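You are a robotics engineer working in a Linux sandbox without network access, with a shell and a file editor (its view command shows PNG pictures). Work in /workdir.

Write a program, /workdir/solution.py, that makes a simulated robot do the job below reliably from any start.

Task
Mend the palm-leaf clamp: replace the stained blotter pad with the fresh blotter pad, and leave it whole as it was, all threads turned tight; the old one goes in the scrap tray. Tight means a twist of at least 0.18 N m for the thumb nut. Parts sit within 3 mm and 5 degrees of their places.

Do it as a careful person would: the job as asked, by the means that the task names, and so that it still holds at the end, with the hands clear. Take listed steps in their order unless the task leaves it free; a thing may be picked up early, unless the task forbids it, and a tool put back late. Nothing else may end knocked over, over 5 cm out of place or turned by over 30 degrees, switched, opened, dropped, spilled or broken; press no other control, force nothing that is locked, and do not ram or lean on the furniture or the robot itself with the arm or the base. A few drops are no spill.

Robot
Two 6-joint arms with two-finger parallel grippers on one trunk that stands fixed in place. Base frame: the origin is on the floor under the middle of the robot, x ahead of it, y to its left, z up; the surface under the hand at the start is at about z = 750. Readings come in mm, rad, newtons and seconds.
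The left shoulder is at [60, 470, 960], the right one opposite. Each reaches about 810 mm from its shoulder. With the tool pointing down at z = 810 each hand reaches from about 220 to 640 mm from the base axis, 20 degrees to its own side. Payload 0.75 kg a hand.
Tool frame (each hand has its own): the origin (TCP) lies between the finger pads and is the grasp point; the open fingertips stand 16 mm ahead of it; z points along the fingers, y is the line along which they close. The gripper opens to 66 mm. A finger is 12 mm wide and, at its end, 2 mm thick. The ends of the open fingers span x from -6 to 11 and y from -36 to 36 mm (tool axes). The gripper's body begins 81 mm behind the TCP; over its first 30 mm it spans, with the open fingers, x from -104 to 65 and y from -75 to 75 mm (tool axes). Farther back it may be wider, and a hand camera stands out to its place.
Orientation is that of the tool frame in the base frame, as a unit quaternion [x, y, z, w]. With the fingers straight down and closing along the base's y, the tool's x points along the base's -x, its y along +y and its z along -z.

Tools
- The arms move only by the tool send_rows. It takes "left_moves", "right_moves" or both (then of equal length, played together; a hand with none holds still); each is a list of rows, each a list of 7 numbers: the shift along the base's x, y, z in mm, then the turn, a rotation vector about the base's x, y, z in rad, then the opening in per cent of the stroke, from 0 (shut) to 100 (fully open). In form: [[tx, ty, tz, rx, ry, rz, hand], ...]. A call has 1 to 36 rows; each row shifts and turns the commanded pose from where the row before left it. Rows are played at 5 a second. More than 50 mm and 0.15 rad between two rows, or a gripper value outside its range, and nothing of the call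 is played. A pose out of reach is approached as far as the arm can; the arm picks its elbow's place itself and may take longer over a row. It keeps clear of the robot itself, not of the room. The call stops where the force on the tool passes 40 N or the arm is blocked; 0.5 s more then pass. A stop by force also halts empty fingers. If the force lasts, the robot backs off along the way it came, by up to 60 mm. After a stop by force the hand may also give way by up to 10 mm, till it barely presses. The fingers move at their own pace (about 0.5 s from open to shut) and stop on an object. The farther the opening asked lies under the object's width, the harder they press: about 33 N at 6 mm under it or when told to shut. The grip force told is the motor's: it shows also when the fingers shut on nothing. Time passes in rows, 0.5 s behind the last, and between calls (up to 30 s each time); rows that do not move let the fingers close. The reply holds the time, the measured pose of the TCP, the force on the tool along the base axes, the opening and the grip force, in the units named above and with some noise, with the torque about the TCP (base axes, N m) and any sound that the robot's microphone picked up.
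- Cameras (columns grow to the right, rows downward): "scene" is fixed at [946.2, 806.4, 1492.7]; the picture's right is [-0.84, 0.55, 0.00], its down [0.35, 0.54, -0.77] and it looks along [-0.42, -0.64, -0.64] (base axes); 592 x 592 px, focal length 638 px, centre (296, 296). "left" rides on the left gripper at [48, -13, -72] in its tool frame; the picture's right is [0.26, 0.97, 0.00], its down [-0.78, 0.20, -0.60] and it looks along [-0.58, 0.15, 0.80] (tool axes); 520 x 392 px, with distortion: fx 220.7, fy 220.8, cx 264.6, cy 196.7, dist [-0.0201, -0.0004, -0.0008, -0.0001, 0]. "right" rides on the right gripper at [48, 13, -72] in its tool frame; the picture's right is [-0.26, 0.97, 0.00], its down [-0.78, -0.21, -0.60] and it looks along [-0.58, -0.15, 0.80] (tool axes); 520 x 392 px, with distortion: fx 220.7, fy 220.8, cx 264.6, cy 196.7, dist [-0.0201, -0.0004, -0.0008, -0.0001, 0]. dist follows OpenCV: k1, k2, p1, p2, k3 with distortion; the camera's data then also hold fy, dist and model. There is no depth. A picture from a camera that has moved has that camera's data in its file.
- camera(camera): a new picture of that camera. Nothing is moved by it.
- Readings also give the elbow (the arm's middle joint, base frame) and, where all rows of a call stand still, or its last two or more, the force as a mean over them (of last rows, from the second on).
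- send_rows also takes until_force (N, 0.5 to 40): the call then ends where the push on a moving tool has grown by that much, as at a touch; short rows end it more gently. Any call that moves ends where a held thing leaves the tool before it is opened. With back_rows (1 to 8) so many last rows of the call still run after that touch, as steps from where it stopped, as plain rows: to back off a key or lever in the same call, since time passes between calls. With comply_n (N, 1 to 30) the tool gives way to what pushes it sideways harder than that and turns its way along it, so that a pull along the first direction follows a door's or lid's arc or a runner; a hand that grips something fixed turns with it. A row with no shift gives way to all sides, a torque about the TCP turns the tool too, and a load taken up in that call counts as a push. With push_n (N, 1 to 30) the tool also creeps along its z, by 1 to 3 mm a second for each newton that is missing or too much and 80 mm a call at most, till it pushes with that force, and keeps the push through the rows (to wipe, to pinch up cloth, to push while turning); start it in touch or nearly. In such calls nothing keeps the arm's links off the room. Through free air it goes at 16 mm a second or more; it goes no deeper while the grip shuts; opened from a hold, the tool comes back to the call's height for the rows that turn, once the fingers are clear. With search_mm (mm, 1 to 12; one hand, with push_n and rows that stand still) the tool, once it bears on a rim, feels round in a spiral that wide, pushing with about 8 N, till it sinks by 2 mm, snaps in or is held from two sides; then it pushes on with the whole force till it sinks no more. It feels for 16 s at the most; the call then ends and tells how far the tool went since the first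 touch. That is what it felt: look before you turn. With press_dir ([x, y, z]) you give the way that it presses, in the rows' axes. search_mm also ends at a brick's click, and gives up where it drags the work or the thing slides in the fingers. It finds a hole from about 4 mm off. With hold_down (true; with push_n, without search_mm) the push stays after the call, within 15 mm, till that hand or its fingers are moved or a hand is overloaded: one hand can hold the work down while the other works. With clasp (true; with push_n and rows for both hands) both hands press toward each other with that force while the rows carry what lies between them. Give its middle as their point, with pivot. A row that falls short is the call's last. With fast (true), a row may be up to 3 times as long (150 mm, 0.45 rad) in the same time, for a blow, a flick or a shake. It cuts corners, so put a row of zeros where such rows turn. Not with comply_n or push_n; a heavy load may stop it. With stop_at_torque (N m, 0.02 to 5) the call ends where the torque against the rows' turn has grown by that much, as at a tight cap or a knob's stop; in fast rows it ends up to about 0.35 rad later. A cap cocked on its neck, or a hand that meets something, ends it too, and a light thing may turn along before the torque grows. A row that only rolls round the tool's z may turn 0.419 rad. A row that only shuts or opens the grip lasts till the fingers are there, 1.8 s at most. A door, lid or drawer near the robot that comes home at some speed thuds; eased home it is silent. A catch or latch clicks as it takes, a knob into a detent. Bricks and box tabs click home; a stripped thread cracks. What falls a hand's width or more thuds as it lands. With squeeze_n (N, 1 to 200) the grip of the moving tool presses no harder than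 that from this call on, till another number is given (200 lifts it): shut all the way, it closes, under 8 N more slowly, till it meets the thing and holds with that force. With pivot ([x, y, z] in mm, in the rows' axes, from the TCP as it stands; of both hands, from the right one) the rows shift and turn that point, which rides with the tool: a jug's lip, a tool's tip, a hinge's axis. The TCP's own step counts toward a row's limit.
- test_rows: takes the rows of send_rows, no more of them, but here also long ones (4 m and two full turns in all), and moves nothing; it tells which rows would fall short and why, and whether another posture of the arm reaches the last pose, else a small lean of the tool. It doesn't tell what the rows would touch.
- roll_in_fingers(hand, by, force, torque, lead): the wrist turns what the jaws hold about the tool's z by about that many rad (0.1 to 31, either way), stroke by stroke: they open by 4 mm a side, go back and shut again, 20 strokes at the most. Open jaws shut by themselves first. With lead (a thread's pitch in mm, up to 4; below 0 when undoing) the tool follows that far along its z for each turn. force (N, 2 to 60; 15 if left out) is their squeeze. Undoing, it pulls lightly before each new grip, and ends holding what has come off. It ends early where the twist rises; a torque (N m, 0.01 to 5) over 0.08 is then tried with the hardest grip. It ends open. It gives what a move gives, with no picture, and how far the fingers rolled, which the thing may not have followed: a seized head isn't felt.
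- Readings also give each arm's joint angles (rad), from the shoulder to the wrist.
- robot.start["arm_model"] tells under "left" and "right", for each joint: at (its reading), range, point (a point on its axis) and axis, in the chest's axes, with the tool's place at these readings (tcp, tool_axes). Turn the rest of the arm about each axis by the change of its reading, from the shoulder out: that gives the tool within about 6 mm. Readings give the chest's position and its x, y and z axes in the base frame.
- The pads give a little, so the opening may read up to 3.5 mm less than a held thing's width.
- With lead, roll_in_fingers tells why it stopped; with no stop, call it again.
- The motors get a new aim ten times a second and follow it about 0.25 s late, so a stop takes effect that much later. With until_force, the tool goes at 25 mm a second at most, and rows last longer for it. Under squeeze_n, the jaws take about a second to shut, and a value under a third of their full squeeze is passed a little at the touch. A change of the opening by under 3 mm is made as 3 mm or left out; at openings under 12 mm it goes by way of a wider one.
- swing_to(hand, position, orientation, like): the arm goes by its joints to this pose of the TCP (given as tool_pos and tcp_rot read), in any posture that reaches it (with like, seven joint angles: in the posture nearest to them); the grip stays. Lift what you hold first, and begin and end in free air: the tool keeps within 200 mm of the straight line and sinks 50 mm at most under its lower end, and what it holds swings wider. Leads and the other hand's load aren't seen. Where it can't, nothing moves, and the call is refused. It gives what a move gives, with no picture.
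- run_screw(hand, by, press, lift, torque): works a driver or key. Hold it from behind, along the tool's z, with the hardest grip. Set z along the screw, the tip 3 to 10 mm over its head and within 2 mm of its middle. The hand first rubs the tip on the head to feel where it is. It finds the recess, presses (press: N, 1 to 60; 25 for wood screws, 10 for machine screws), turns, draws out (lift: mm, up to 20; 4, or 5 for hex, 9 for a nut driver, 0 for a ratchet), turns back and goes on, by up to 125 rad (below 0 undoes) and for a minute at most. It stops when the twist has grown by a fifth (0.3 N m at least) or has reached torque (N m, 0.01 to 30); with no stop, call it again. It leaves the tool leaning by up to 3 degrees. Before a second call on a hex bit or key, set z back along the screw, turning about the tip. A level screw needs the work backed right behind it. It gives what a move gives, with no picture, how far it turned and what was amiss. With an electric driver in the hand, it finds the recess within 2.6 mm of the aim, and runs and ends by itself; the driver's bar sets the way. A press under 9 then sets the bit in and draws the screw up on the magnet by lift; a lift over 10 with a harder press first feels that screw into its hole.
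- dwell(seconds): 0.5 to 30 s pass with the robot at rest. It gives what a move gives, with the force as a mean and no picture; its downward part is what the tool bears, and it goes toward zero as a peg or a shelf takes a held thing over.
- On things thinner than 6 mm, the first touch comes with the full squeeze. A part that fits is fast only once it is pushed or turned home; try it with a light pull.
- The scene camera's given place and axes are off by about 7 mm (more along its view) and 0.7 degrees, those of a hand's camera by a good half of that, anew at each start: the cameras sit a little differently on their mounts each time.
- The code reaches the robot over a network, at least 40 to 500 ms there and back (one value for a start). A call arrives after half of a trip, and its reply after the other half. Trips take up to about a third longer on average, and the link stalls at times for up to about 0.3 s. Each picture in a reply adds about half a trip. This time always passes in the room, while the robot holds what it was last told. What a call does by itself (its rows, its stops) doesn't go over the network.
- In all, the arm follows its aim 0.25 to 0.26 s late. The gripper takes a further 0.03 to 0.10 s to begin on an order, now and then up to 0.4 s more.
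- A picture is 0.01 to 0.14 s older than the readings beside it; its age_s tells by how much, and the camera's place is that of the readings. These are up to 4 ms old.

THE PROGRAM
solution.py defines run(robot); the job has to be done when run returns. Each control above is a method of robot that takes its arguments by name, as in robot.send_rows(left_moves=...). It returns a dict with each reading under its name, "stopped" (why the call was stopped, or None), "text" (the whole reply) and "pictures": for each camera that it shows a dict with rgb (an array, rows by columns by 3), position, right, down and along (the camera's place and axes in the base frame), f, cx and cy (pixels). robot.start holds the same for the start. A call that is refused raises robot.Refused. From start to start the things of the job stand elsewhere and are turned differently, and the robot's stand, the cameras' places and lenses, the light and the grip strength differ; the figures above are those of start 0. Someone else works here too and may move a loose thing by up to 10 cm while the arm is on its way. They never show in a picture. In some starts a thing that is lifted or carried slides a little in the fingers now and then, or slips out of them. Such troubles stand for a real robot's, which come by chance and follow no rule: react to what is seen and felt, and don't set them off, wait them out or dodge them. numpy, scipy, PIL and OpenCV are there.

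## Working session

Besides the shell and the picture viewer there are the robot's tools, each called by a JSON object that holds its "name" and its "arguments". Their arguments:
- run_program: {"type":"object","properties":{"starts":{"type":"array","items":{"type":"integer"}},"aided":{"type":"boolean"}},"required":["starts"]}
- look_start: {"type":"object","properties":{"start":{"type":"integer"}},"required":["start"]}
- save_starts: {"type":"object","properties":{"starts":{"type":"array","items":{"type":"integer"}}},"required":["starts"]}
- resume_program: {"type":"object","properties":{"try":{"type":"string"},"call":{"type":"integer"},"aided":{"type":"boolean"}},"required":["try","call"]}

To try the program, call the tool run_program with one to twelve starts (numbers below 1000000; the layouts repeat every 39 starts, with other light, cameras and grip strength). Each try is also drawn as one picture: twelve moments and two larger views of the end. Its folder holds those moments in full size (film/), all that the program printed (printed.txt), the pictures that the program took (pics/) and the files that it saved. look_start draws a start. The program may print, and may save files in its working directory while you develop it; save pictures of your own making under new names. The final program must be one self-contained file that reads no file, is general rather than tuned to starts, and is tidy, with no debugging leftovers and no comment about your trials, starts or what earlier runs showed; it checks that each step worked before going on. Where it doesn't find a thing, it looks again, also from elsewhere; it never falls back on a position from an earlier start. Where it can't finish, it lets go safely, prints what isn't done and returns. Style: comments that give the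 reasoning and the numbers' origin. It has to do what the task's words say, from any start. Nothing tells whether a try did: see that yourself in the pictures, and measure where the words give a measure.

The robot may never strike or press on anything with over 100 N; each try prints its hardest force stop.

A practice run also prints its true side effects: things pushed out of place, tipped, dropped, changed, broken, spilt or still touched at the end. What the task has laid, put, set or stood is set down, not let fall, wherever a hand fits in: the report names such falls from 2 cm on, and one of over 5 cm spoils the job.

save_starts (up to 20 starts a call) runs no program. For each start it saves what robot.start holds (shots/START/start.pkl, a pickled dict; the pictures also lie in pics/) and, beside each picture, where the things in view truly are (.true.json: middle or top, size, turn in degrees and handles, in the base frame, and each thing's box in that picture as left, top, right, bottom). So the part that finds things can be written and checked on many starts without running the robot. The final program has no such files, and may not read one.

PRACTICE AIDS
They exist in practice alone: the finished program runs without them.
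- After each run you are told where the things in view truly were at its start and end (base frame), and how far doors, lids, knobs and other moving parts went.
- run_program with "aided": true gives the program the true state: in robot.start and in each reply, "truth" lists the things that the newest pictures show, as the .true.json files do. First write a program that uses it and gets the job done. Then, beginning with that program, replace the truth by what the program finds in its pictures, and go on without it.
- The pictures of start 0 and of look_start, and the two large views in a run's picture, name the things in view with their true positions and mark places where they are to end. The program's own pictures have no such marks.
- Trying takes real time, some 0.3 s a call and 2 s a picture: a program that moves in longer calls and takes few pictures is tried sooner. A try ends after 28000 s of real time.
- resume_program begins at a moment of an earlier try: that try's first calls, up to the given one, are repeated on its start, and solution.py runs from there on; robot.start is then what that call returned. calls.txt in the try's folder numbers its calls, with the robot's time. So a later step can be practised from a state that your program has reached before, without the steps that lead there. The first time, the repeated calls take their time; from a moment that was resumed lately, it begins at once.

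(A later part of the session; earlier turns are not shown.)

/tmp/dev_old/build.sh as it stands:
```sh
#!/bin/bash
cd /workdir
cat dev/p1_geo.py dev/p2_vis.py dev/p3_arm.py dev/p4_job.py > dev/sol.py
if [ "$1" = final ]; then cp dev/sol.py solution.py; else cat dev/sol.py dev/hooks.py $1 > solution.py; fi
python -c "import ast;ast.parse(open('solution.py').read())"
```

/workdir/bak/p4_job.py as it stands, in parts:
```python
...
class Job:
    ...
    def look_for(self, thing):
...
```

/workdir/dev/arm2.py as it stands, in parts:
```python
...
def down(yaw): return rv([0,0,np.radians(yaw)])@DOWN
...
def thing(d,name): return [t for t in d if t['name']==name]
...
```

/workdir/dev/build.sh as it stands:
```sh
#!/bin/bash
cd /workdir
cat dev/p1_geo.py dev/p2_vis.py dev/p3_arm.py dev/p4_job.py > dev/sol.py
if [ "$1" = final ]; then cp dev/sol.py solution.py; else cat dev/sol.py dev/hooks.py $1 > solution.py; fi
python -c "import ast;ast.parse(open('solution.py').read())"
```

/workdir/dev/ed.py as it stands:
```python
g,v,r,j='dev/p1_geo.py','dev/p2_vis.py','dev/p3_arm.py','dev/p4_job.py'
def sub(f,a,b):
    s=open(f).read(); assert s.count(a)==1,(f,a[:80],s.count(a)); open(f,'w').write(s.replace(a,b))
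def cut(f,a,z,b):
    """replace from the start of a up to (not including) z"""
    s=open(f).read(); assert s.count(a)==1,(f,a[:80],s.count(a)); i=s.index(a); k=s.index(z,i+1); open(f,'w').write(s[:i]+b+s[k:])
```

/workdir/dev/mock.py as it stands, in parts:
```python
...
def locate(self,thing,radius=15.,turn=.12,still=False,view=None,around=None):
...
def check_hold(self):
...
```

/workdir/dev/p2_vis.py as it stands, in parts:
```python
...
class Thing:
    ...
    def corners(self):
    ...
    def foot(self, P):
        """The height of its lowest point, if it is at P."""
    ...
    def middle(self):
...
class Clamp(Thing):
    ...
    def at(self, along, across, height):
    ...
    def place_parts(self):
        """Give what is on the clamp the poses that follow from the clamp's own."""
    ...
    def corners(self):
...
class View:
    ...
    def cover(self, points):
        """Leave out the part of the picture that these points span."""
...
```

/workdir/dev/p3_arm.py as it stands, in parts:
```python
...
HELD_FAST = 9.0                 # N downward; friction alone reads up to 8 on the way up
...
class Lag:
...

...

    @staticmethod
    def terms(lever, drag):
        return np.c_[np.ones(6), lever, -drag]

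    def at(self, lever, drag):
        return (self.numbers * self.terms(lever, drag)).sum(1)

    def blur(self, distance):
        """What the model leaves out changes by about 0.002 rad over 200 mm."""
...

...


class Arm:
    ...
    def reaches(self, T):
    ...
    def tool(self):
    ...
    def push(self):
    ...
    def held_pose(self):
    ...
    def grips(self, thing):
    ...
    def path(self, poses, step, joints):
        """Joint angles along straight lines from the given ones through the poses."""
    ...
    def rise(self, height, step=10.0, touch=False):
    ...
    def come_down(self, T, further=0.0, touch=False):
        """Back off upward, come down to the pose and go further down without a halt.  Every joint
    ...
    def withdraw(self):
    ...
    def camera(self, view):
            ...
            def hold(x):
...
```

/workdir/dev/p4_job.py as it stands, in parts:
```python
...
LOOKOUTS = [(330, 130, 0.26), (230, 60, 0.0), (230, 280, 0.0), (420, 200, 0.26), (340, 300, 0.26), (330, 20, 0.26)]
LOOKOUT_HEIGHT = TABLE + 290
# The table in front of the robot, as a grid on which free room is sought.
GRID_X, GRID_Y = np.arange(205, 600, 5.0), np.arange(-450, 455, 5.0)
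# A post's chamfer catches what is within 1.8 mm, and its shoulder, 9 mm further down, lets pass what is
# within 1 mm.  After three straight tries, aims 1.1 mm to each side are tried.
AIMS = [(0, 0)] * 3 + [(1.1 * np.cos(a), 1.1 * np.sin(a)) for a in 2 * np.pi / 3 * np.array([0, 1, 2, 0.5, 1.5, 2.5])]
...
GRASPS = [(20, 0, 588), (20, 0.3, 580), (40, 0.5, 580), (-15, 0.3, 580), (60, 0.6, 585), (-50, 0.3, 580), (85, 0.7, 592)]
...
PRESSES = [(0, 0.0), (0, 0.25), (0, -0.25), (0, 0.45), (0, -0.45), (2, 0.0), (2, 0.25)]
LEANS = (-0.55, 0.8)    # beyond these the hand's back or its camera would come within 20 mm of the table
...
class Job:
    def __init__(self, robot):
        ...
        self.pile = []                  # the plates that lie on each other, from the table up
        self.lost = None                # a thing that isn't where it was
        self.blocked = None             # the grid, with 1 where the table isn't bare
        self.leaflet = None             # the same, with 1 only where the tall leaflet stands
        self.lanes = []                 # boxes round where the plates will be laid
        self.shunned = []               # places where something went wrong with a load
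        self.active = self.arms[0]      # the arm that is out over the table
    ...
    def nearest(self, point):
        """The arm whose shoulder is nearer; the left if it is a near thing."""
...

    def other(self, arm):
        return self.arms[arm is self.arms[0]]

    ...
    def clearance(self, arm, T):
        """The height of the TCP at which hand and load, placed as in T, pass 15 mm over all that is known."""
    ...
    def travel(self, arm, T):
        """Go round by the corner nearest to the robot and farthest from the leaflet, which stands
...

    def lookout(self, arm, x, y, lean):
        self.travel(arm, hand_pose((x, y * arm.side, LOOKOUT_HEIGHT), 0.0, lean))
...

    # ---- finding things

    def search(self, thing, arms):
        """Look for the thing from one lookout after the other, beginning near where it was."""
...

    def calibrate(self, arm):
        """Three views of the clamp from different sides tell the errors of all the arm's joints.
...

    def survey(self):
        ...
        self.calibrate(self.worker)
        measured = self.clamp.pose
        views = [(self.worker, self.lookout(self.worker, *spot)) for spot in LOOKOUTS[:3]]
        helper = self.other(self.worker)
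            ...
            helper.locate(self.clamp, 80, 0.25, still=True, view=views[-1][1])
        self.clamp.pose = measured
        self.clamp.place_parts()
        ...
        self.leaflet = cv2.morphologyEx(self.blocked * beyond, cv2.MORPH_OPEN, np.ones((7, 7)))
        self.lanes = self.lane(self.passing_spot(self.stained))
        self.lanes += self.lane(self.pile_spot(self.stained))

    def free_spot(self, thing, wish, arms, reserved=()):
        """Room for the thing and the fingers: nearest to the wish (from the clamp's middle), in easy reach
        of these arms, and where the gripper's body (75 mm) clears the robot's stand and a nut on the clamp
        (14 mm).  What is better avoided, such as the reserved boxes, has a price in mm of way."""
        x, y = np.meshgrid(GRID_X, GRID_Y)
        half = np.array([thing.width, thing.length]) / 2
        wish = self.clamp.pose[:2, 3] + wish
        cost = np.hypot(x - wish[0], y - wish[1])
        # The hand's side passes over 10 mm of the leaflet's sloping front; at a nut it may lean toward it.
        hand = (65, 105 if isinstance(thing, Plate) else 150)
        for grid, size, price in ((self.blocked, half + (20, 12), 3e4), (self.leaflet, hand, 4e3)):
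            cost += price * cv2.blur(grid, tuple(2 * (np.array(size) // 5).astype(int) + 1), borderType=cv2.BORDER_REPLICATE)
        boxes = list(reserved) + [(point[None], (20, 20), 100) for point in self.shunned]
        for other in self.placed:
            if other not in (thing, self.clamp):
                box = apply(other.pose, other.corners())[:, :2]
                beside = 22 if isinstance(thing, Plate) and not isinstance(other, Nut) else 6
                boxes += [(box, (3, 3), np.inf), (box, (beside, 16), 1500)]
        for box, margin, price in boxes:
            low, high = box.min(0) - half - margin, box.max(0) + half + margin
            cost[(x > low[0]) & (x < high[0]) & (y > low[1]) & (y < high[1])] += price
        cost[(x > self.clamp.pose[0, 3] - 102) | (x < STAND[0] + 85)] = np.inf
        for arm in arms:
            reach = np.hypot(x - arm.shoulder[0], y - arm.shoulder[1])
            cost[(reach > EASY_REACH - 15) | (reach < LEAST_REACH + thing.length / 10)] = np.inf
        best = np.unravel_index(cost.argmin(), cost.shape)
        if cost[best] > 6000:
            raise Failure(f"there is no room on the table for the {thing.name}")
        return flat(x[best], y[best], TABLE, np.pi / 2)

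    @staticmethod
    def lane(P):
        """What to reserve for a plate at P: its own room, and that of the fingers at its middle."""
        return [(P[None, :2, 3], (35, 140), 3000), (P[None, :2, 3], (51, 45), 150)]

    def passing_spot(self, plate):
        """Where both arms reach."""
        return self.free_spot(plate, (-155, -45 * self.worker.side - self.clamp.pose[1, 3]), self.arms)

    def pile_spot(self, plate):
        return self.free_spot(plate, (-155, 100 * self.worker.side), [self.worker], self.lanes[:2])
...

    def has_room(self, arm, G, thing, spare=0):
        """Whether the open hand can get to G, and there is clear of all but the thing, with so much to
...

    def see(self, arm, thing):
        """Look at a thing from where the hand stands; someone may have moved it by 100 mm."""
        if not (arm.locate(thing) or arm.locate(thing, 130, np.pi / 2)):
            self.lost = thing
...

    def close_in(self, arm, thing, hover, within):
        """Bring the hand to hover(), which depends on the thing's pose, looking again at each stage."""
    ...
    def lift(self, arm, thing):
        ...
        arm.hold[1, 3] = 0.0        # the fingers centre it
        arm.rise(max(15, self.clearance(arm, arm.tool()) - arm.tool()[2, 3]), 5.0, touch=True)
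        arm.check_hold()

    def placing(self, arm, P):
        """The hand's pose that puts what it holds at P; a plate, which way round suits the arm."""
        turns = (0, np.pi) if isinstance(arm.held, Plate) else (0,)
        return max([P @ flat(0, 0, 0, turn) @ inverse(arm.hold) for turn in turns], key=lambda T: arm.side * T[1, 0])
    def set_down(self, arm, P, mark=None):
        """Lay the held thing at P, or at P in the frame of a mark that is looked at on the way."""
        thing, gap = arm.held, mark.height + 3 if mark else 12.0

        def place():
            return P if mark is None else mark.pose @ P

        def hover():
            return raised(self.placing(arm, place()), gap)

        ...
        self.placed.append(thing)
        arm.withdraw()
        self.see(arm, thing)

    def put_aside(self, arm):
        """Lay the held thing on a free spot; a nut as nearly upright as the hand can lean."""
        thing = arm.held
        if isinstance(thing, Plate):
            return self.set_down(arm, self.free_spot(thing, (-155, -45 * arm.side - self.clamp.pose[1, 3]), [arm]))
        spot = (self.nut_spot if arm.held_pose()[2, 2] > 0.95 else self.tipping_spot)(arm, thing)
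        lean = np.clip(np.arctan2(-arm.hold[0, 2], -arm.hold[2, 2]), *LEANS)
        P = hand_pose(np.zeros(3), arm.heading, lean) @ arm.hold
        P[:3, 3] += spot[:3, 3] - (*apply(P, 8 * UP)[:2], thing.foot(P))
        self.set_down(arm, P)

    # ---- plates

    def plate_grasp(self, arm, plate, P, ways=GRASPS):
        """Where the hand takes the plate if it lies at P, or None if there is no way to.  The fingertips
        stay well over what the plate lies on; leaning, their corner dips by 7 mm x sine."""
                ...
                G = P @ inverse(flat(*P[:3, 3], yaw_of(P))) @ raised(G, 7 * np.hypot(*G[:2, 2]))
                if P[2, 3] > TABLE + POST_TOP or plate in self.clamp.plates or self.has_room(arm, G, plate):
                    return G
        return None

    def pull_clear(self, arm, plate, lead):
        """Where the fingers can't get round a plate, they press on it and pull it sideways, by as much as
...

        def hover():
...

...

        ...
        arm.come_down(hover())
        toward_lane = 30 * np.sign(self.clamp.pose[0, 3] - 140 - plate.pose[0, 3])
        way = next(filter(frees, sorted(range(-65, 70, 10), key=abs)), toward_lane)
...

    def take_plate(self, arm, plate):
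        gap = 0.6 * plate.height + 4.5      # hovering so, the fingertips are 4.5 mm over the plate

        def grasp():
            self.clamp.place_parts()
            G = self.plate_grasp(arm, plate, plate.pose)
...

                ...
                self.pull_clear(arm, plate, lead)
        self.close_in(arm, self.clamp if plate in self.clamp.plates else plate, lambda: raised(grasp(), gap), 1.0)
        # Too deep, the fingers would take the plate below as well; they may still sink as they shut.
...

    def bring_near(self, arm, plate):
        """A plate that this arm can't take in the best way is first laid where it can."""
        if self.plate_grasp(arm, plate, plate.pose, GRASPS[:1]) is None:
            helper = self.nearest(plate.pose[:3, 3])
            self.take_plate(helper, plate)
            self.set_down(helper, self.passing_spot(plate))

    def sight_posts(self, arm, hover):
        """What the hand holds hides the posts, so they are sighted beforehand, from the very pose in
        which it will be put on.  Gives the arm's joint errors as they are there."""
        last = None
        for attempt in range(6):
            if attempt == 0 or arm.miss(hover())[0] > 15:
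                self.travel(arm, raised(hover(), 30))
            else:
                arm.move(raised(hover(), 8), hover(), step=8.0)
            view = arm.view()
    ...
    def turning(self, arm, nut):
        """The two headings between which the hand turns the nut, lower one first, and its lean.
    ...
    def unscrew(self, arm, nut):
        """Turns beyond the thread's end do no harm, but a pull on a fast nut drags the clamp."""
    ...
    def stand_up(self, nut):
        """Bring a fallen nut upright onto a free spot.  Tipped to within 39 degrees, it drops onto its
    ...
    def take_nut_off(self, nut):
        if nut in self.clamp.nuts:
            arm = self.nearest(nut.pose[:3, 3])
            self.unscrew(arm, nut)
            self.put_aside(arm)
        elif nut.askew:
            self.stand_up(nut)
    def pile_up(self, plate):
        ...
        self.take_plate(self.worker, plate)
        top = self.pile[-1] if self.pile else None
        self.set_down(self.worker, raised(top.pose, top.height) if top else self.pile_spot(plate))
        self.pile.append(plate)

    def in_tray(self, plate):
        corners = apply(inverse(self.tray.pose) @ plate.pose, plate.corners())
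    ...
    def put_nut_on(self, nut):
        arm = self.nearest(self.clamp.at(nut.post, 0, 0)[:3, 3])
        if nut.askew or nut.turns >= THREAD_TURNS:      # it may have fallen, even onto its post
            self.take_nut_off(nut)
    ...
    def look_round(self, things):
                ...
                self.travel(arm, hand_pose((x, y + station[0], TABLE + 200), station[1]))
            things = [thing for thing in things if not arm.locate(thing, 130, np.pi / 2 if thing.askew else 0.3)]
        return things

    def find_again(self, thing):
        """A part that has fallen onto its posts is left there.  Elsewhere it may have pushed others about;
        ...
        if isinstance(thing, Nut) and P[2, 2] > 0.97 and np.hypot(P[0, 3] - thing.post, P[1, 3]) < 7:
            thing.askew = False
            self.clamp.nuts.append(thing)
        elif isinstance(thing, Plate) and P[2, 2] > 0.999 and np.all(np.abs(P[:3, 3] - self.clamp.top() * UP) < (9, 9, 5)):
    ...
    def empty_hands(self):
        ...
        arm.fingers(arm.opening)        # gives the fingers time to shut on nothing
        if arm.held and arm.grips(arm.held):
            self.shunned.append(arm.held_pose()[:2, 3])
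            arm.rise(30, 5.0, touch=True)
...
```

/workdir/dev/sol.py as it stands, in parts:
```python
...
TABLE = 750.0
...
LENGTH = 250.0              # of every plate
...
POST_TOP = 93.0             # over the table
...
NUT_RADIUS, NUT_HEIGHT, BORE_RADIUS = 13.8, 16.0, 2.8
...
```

```bash
cd /workdir && cat > /tmp/e2.py <<'E'
import sys; sys.path.insert(0,'dev')
from ed import *
sub(j,'''        self.lanes = []                 # boxes round where the plates will be laid
''','''        self.lanes = []                 # where plates will be passed on, and where they will be piled
''')
cut(j,"    def search(self, thing, arms):","    def calibrate",'''    def look_for(self, arm, thing, radius, turn=np.pi / 2, around=None):
        """Look far and wide, but for a nut not at the leaflet, which has pictures of nuts."""
        view = arm.view()
        if isinstance(thing, Nut) and self.leaflet.any():
            rows, columns = np.nonzero(self.leaflet)
            view.cover(apply(inverse(arm.camera(view)), np.c_[GRID_X[columns], GRID_Y[rows], np.full(len(rows), TABLE)]))
        return arm.locate(thing, radius, turn, view=view, around=around)

    def search(self, thing, arms):
        """Look for the thing from one place after the other, beginning near where it was.  What has
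        fallen is hard to tell from the lookouts, so the table is first combed from lower down."""
        def in_view(T):
            return T[:2, 3] + (50, 0) + 300 * T[:2, 2]

        low = [(self.nearest((x, y)), hand_pose((x, y, TABLE + 200), 0.0), 130)
               for x in (STAND[0] + 70, STAND[0] + 180) for y in range(-300, 301, 100) if thing.askew]
        rounds = [[(arm, T, radius) for arm, T, radius in low if self.has_room(arm, T, thing, 15)]]
        rounds += [[(arm, self.lookout(arm, *spot), 250) for spot in LOOKOUTS] for arm in arms]
        for stations in rounds:
            if thing.pose is not None:
                stations.sort(key=lambda station: np.linalg.norm(in_view(station[1]) - thing.pose[:2, 3]))
            for arm, T, radius in stations:
                self.travel(arm, T)
                if self.look_for(arm, thing, radius, around=in_view(T)):
                    return
        raise Failure(f"the {thing.name} can't be found")

''')
cut(j,"    def lookout(self, arm, x, y, lean):","    # ---- finding things",'''    @staticmethod
    def lookout(arm, x, y, lean):
        return hand_pose((x, y * arm.side, LOOKOUT_HEIGHT), 0.0, lean)

''')
cut(j,"        measured = self.clamp.pose\n","        self.clamp.pose = measured",'''        measured, helper, views = self.clamp.pose, self.other(self.worker), []
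        for arm, spots in ((self.worker, (0, 1, 2)), (helper, (5, 1, 0))):
            for spot in spots:
                self.travel(arm, self.lookout(arm, *LOOKOUTS[spot]))
                views.append((arm, arm.view()))
                if arm is helper:
                    arm.locate(self.clamp, 80, 0.25, still=True, view=views[-1][1])
''')
sub(j,'''        self.lanes = self.lane(self.passing_spot(self.stained))
        self.lanes += self.lane(self.pile_spot(self.stained))
''','''        self.lanes = [self.passing_spot(self.stained, self.arms)[:2, 3]]
        self.lanes.append(self.pile_spot(self.stained)[:2, 3])
''')
cut(j,"    def free_spot(self","    def has_room",'''    def free_spot(self, thing, wish, arms, reserved=()):
        """Room for the thing and the fingers: nearest to the wish, in easy reach of these arms, and where
        the gripper's body (75 mm) clears the robot's stand and a nut on the clamp (14 mm).  What is
        better avoided, such as the reserved boxes, has a price in mm of way."""
        x, y = np.meshgrid(GRID_X, GRID_Y)
        plate, half = isinstance(thing, Plate), np.array([thing.width, thing.length]) / 2
        cost = np.hypot(x - wish[0], y - wish[1])
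        # The hand's side passes over 10 mm of the leaflet's sloping front; at a nut it may lean toward it.
        for grid, size, price in ((self.blocked, half + (20, 12), 3e4), (self.leaflet, half + 10, 1e6),
                                  (self.leaflet, (65, 105 if plate else 150), 4e3)):
            cost += price * cv2.blur(grid, tuple(2 * (np.array(size) // 5).astype(int) + 1), borderType=cv2.BORDER_REPLICATE)
        boxes = list(reserved) + [(point, (20, 20), 500) for point in self.shunned]
        for other in self.placed:
            if other not in (thing, self.clamp):
                box, nut = apply(other.pose, other.corners())[:, :2], isinstance(other, Nut)
                if nut:
                    box = other.middle()[:2] + np.outer((-1, 1), (NUT_RADIUS, NUT_RADIUS))
                boxes += [(box, (2, 2), np.inf), (box, (6 if nut and plate else 22, 5 if nut else 16), 1500)]
        for box, margin, price in boxes:
            low, high = np.atleast_2d(box).min(0) - half - margin, np.atleast_2d(box).max(0) + half + margin
            cost[(x > low[0]) & (x < high[0]) & (y > low[1]) & (y < high[1])] += price
        cost[(x > self.clamp.pose[0, 3] - 102) | (x < STAND[0] + 85)] = np.inf
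        # The hands in their usual grasp, and the one that holds a plate as it does.
        P = flat(0, 0, TABLE, np.pi / 2)
        hands = [(arm, hand_pose((0, plate * GRASPS[0][0] * arm.side, TABLE), arm.heading), 0) for arm in arms]
        hands += [(arm, self.placing(arm, P), 6) for arm in arms if plate and arm.held]
        for arm, T, slack in hands:
            wrist = T[:3, 3] - WRIST * T[:3, 2] - arm.shoulder
            reach = np.hypot(np.hypot(x + wrist[0], y + wrist[1]), wrist[2])
            cost[(reach > EASY_REACH + slack) | (reach < LEAST_REACH - 1 - slack)] = np.inf
        best = np.unravel_index(cost.argmin(), cost.shape)
        return pose(p=(x[best], y[best], 0)) @ P if cost[best] < 6000 else None

    @staticmethod
    def reserve(lanes):
        """For each lane the plate's own room, and that of the fingers at its middle."""
        return [(lane, margin, price) for lane in lanes for margin, price in ((LANE, 3000), ((51, 45), 150))]

    def passing_spot(self, plate, arms):
        """As far toward the helper's side as the worker reaches."""
        return self.free_spot(plate, (self.clamp.pose[0, 3] - 155, -95 * self.worker.side), arms)

    def pile_spot(self, plate):
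        """In line with the passing spot, and with room for the nuts between the two."""
        wish = self.lanes[0] + (0, (LENGTH + 100) * self.worker.side)
        return self.free_spot(plate, wish, [self.worker], self.reserve(self.lanes[:1]))

    def nut_spot(self, arm, nut):
        """In reach of the arm that will put it on, at the end of a lane, and not where a plate would
        land that slipped on its way from the posts."""
        owner, side = self.owner(nut), self.worker.side
        wish = self.lanes[1] + (0, 18 * np.sign(nut.post) - 168 * side)
        if owner is not self.worker:
            wish = self.lanes[0] - (0, 160 * side)
        landing = self.clamp.pose[:2, 3], (120, 130), 300
        return self.free_spot(nut, wish, [arm, owner], self.reserve(self.lanes) + [landing])

    def tipping_spot(self, arm, nut):
        """Where the hand has room to lean fully either way."""
        for aside in (0, 30, -30, 60, -60, 100, 150):
            for back in (140, 170, 115, 200):
                spot = self.free_spot(nut, self.clamp.pose[:2, 3] + (-back, aside * arm.side), [arm])
                if spot is not None and all(self.has_room(arm, nut.grasp(arm.heading, lean, spot), nut, 10) for lean in LEANS):
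                    return spot
        return None

''')
sub(j,'''    def other(self, arm):
''','''    def owner(self, nut):
        return self.nearest(self.clamp.at(nut.post, 0, 0)[:3, 3])

    def other(self, arm):
''')
sub(j,'''GRID_X, GRID_Y = np.arange(205, 600, 5.0), np.arange(-450, 455, 5.0)
''','''GRID_X, GRID_Y = np.arange(205, 600, 5.0), np.arange(-450, 455, 5.0)
LANE = np.array([35, 133])      # half of the room that is kept for a plate
''')
sub(j,'''        if not (arm.locate(thing) or arm.locate(thing, 130, np.pi / 2)):''','''        if not (arm.locate(thing) or self.look_for(arm, thing, 130)):''')
sub(j,'''        arm.rise(max(15, self.clearance(arm, arm.tool()) - arm.tool()[2, 3]), 5.0, touch=True)
        arm.check_hold()
''','''        arm.rise(max(15, self.clearance(arm, arm.tool()) - arm.tool()[2, 3]), 5.0, touch=True)
        if arm.push() < -HELD_FAST - 5:
            arm.held, self.lost = None, thing
            raise Mishap(f"the {thing.name} is held fast")
        arm.check_hold()
''')
sub(j,'''        thing, gap = arm.held, mark.height + 3 if mark else 12.0

''','''        thing, gap = arm.held, mark.height + 3 if mark else 12.0
        if P is None:
            raise Failure(f"there is no room on the table for the {thing.name}")

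''')
sub(j,'''        arm.withdraw()
        self.see(arm, thing)

    def put_aside''','''        arm.withdraw()
        self.shunned.append(thing.pose[:2, 3])
        self.see(arm, thing)
        self.shunned.pop()

    def put_on_pile(self, arm):
        plate, top = arm.held, self.pile[-1] if self.pile else None
        self.set_down(arm, raised(top.pose, top.height) if top else self.pile_spot(plate))
        self.pile.append(plate)

    def put_aside''')
cut(j,'''        if isinstance(thing, Plate):
            return self.set_down(arm, self.free_spot''',"    # ---- plates",'''        if isinstance(thing, Plate):
            spot = self.passing_spot(thing, [arm])
            return self.put_on_pile(arm) if spot is None and arm is self.worker else self.set_down(arm, spot)
        lean = np.clip(np.arctan2(-arm.hold[0, 2], -arm.hold[2, 2]), *LEANS)
        spot = None if arm.held_pose()[2, 2] > 0.95 and -0.3 < lean < 0.62 else self.tipping_spot(arm, thing)
        P = self.nut_spot(arm, thing) if spot is None else spot
        if P is not None:
            tipped = hand_pose(np.zeros(3), arm.heading, lean) @ arm.hold
            P = pose(p=P[:3, 3] - (*apply(tipped, 8 * UP)[:2], thing.foot(tipped))) @ tipped
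        self.set_down(arm, P)

''')
sub(j,"    def plate_grasp(self, arm, plate, P, ways=GRASPS):","    def plate_grasp(self, arm, plate, P, ways=GRASPS, spare=0):")
sub(j,"or self.has_room(arm, G, plate):\n                    return G","or self.has_room(arm, G, plate, spare):\n                    return G")
cut(j,'''        def hover():
            sine, cosine''',"        toward_lane",'''        def hover(turn, lean):
            sine, cosine = np.abs(plate.pose[2, 1:3]) + 1e-6
            point = plate.middle() + (min(plate.width / sine, plate.height / cosine) / 2 + 8) * UP
            return hand_pose(point, heading + turn * arm.heading, lean, TIP)

        def frees(way):
            P = flat(*(plate.middle() + way * across)[:2], TABLE, yaw_of(plate.pose))
            return self.plate_grasp(arm, plate, P, spare=3) is not None

        press = next((way for spare in (20, 10, 0) for way in PRESSES if self.has_room(arm, hover(*way), plate, spare)), None)
        if press is None:
            self.lost = plate
            raise Mishap(f"the hand can't get at the {plate.name}")
        self.travel(arm, raised(hover(*press), 45))
        arm.locate(plate)       # from here the fingers may hide too much of it, and the last sight will do
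        arm.come_down(hover(*press))
''')
cut(j,'''        def grasp():
            self.clamp.place_parts()''',"        self.close_in(arm, self.clamp if plate",'''        ways = list(GRASPS)

        def grasp():
            """A way that has once failed isn't gone back to, or the hand might waver between two."""
            self.clamp.place_parts()
            while ways and self.plate_grasp(arm, plate, plate.pose, ways[:1], -1) is None:
                ways.pop(0)
            if not ways:
                raise Mishap(f"the {arm.name} hand can't get round the {plate.name}")
            return self.plate_grasp(arm, plate, plate.pose, ways, -1)

        for lead in (20, 20, 30, 30):
            if plate in self.placed and self.plate_grasp(arm, plate, plate.pose, spare=1) is None:
                self.pull_clear(arm, plate, lead)
''')
sub(j,'''the fingertips are 4.5 mm over the plate

        ways''','''the fingertips are 4.5 mm over the plate
        ways''')
cut(j,"    def bring_near(self","    def sight_posts",'''    def bring_near(self, arm, plate):
        """Lay the plate where this arm can take it in the best way, if it doesn't lie so.  Before that, one
        that has fallen is laid flat, and nuts that it has pushed into the lanes are put back."""
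        if plate.askew:
            helper = self.nearest(plate.middle())
            self.take_plate(helper, plate)
            self.put_aside(helper)
        for nut in self.nuts:
            if nut in self.placed and np.any(np.all(np.abs(nut.middle()[:2] - self.lanes) < LANE + 8, 1)):
                self.stand_up(nut)
        if self.plate_grasp(arm, plate, plate.pose, GRASPS[:1]) is None:
            helper = self.nearest(plate.middle())
            self.take_plate(helper, plate)
            self.set_down(helper, self.passing_spot(plate, [arm, helper]))

''')
cut(j,'''        top = self.pile[-1] if self.pile else None
        self.set_down(self.worker''',"    def in_tray",'''        self.put_on_pile(self.worker)

''')
sub(j,'''            arm = self.nearest(nut.pose[:3, 3])
            self.unscrew(arm, nut)
            self.put_aside(arm)
''','''            self.unscrew(self.owner(nut), nut)
            self.put_aside(self.owner(nut))
''')
sub(j,'''        arm = self.nearest(self.clamp.at(nut.post, 0, 0)[:3, 3])
        if nut.askew or''','''        arm = self.owner(nut)
        if nut.askew or''')
sub(j,'''if not arm.locate(thing, 130, np.pi / 2 if thing.askew else 0.3)]''','''if not self.look_for(arm, thing, 130, np.pi / 2 if thing.askew else 0.3)]''')
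sub(j,'''    def find_again(self, thing):''','''    def on_post(self, thing, P, within=7):
        P = inverse(self.clamp.pose) @ P
        return (isinstance(thing, Nut) and P[2, 2] > 0.97 and abs(P[2, 3] - POST_TOP + 3) < within
                and np.hypot(P[0, 3] - thing.post, P[1, 3]) < within)

    def find_again(self, thing):''')
cut(j,'''        self.lost = None
        P = inverse(self.clamp.pose) @ thing.pose''',"            thing.askew = False\n            self.clamp.nuts",'''        if self.on_post(thing, thing.pose, 25):     # only a close look tells
            arm = self.owner(thing)
            self.travel(arm, raised(thing.grasp(*self.turning(arm, thing)[1:]), 40))
            self.see(arm, thing)
        self.lost = None
        P = inverse(self.clamp.pose) @ thing.pose
        if self.on_post(thing, thing.pose):
''')
sub(j,'''        if arm.held and arm.grips(arm.held):
            self.shunned''','''        if arm.held and arm.grips(arm.held) and not self.on_post(arm.held, arm.held_pose()):     # the thread may have it
            self.shunned''')
E
python3 /tmp/e2.py && dev/build.sh && time python3 dev/mock.py 0 | tail -22
```

```text
  put left nut [256.1  98.8 750. ]
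  put right nut [255.6  64.7 750. ]
  put board [255.4 249.5 750. ]
  put top pad [255.7 249.6 766. ]
  put pale bundle [255.7 249.8 776. ]
  put stained pad [250.2 -95.2 750. ]
  put stained pad [ 379.5 -275.4  754. ]
  put fresh pad [250.4 -95.1 750. ]
  put fresh pad [409.8  65.5 788. ]
  put pale bundle [409.9  65.5 798. ]
  put top pad [410.   65.4 811. ]
  put board [410.   65.3 821. ]
652 1253 820 {'left nut': np.float64(-0.2826327703479958), 'right nut': np.float64(-0.3015199927809687)} {'clamp': array([410.,  65., 750.]), 'fresh pad': array([409.8,  65.5, 788. ]), 'scrap tray': array([ 380., -275.,  750.]), 'stained pad': array([ 379.5, -275.4,  754. ]), 'pale bundle': array([409.9,  65.5, 798. ]), 'top pad': array([410. ,  65.4, 811. ]), 'board': array([410. ,  65.3, 821. ]), 'left nut': array([409. , 129.4, 837. ]), 'right nut': array([408.9,  -0.6, 837. ])}
real	0m12.555s
user	0m11.850s
sys	0m0.195s
```

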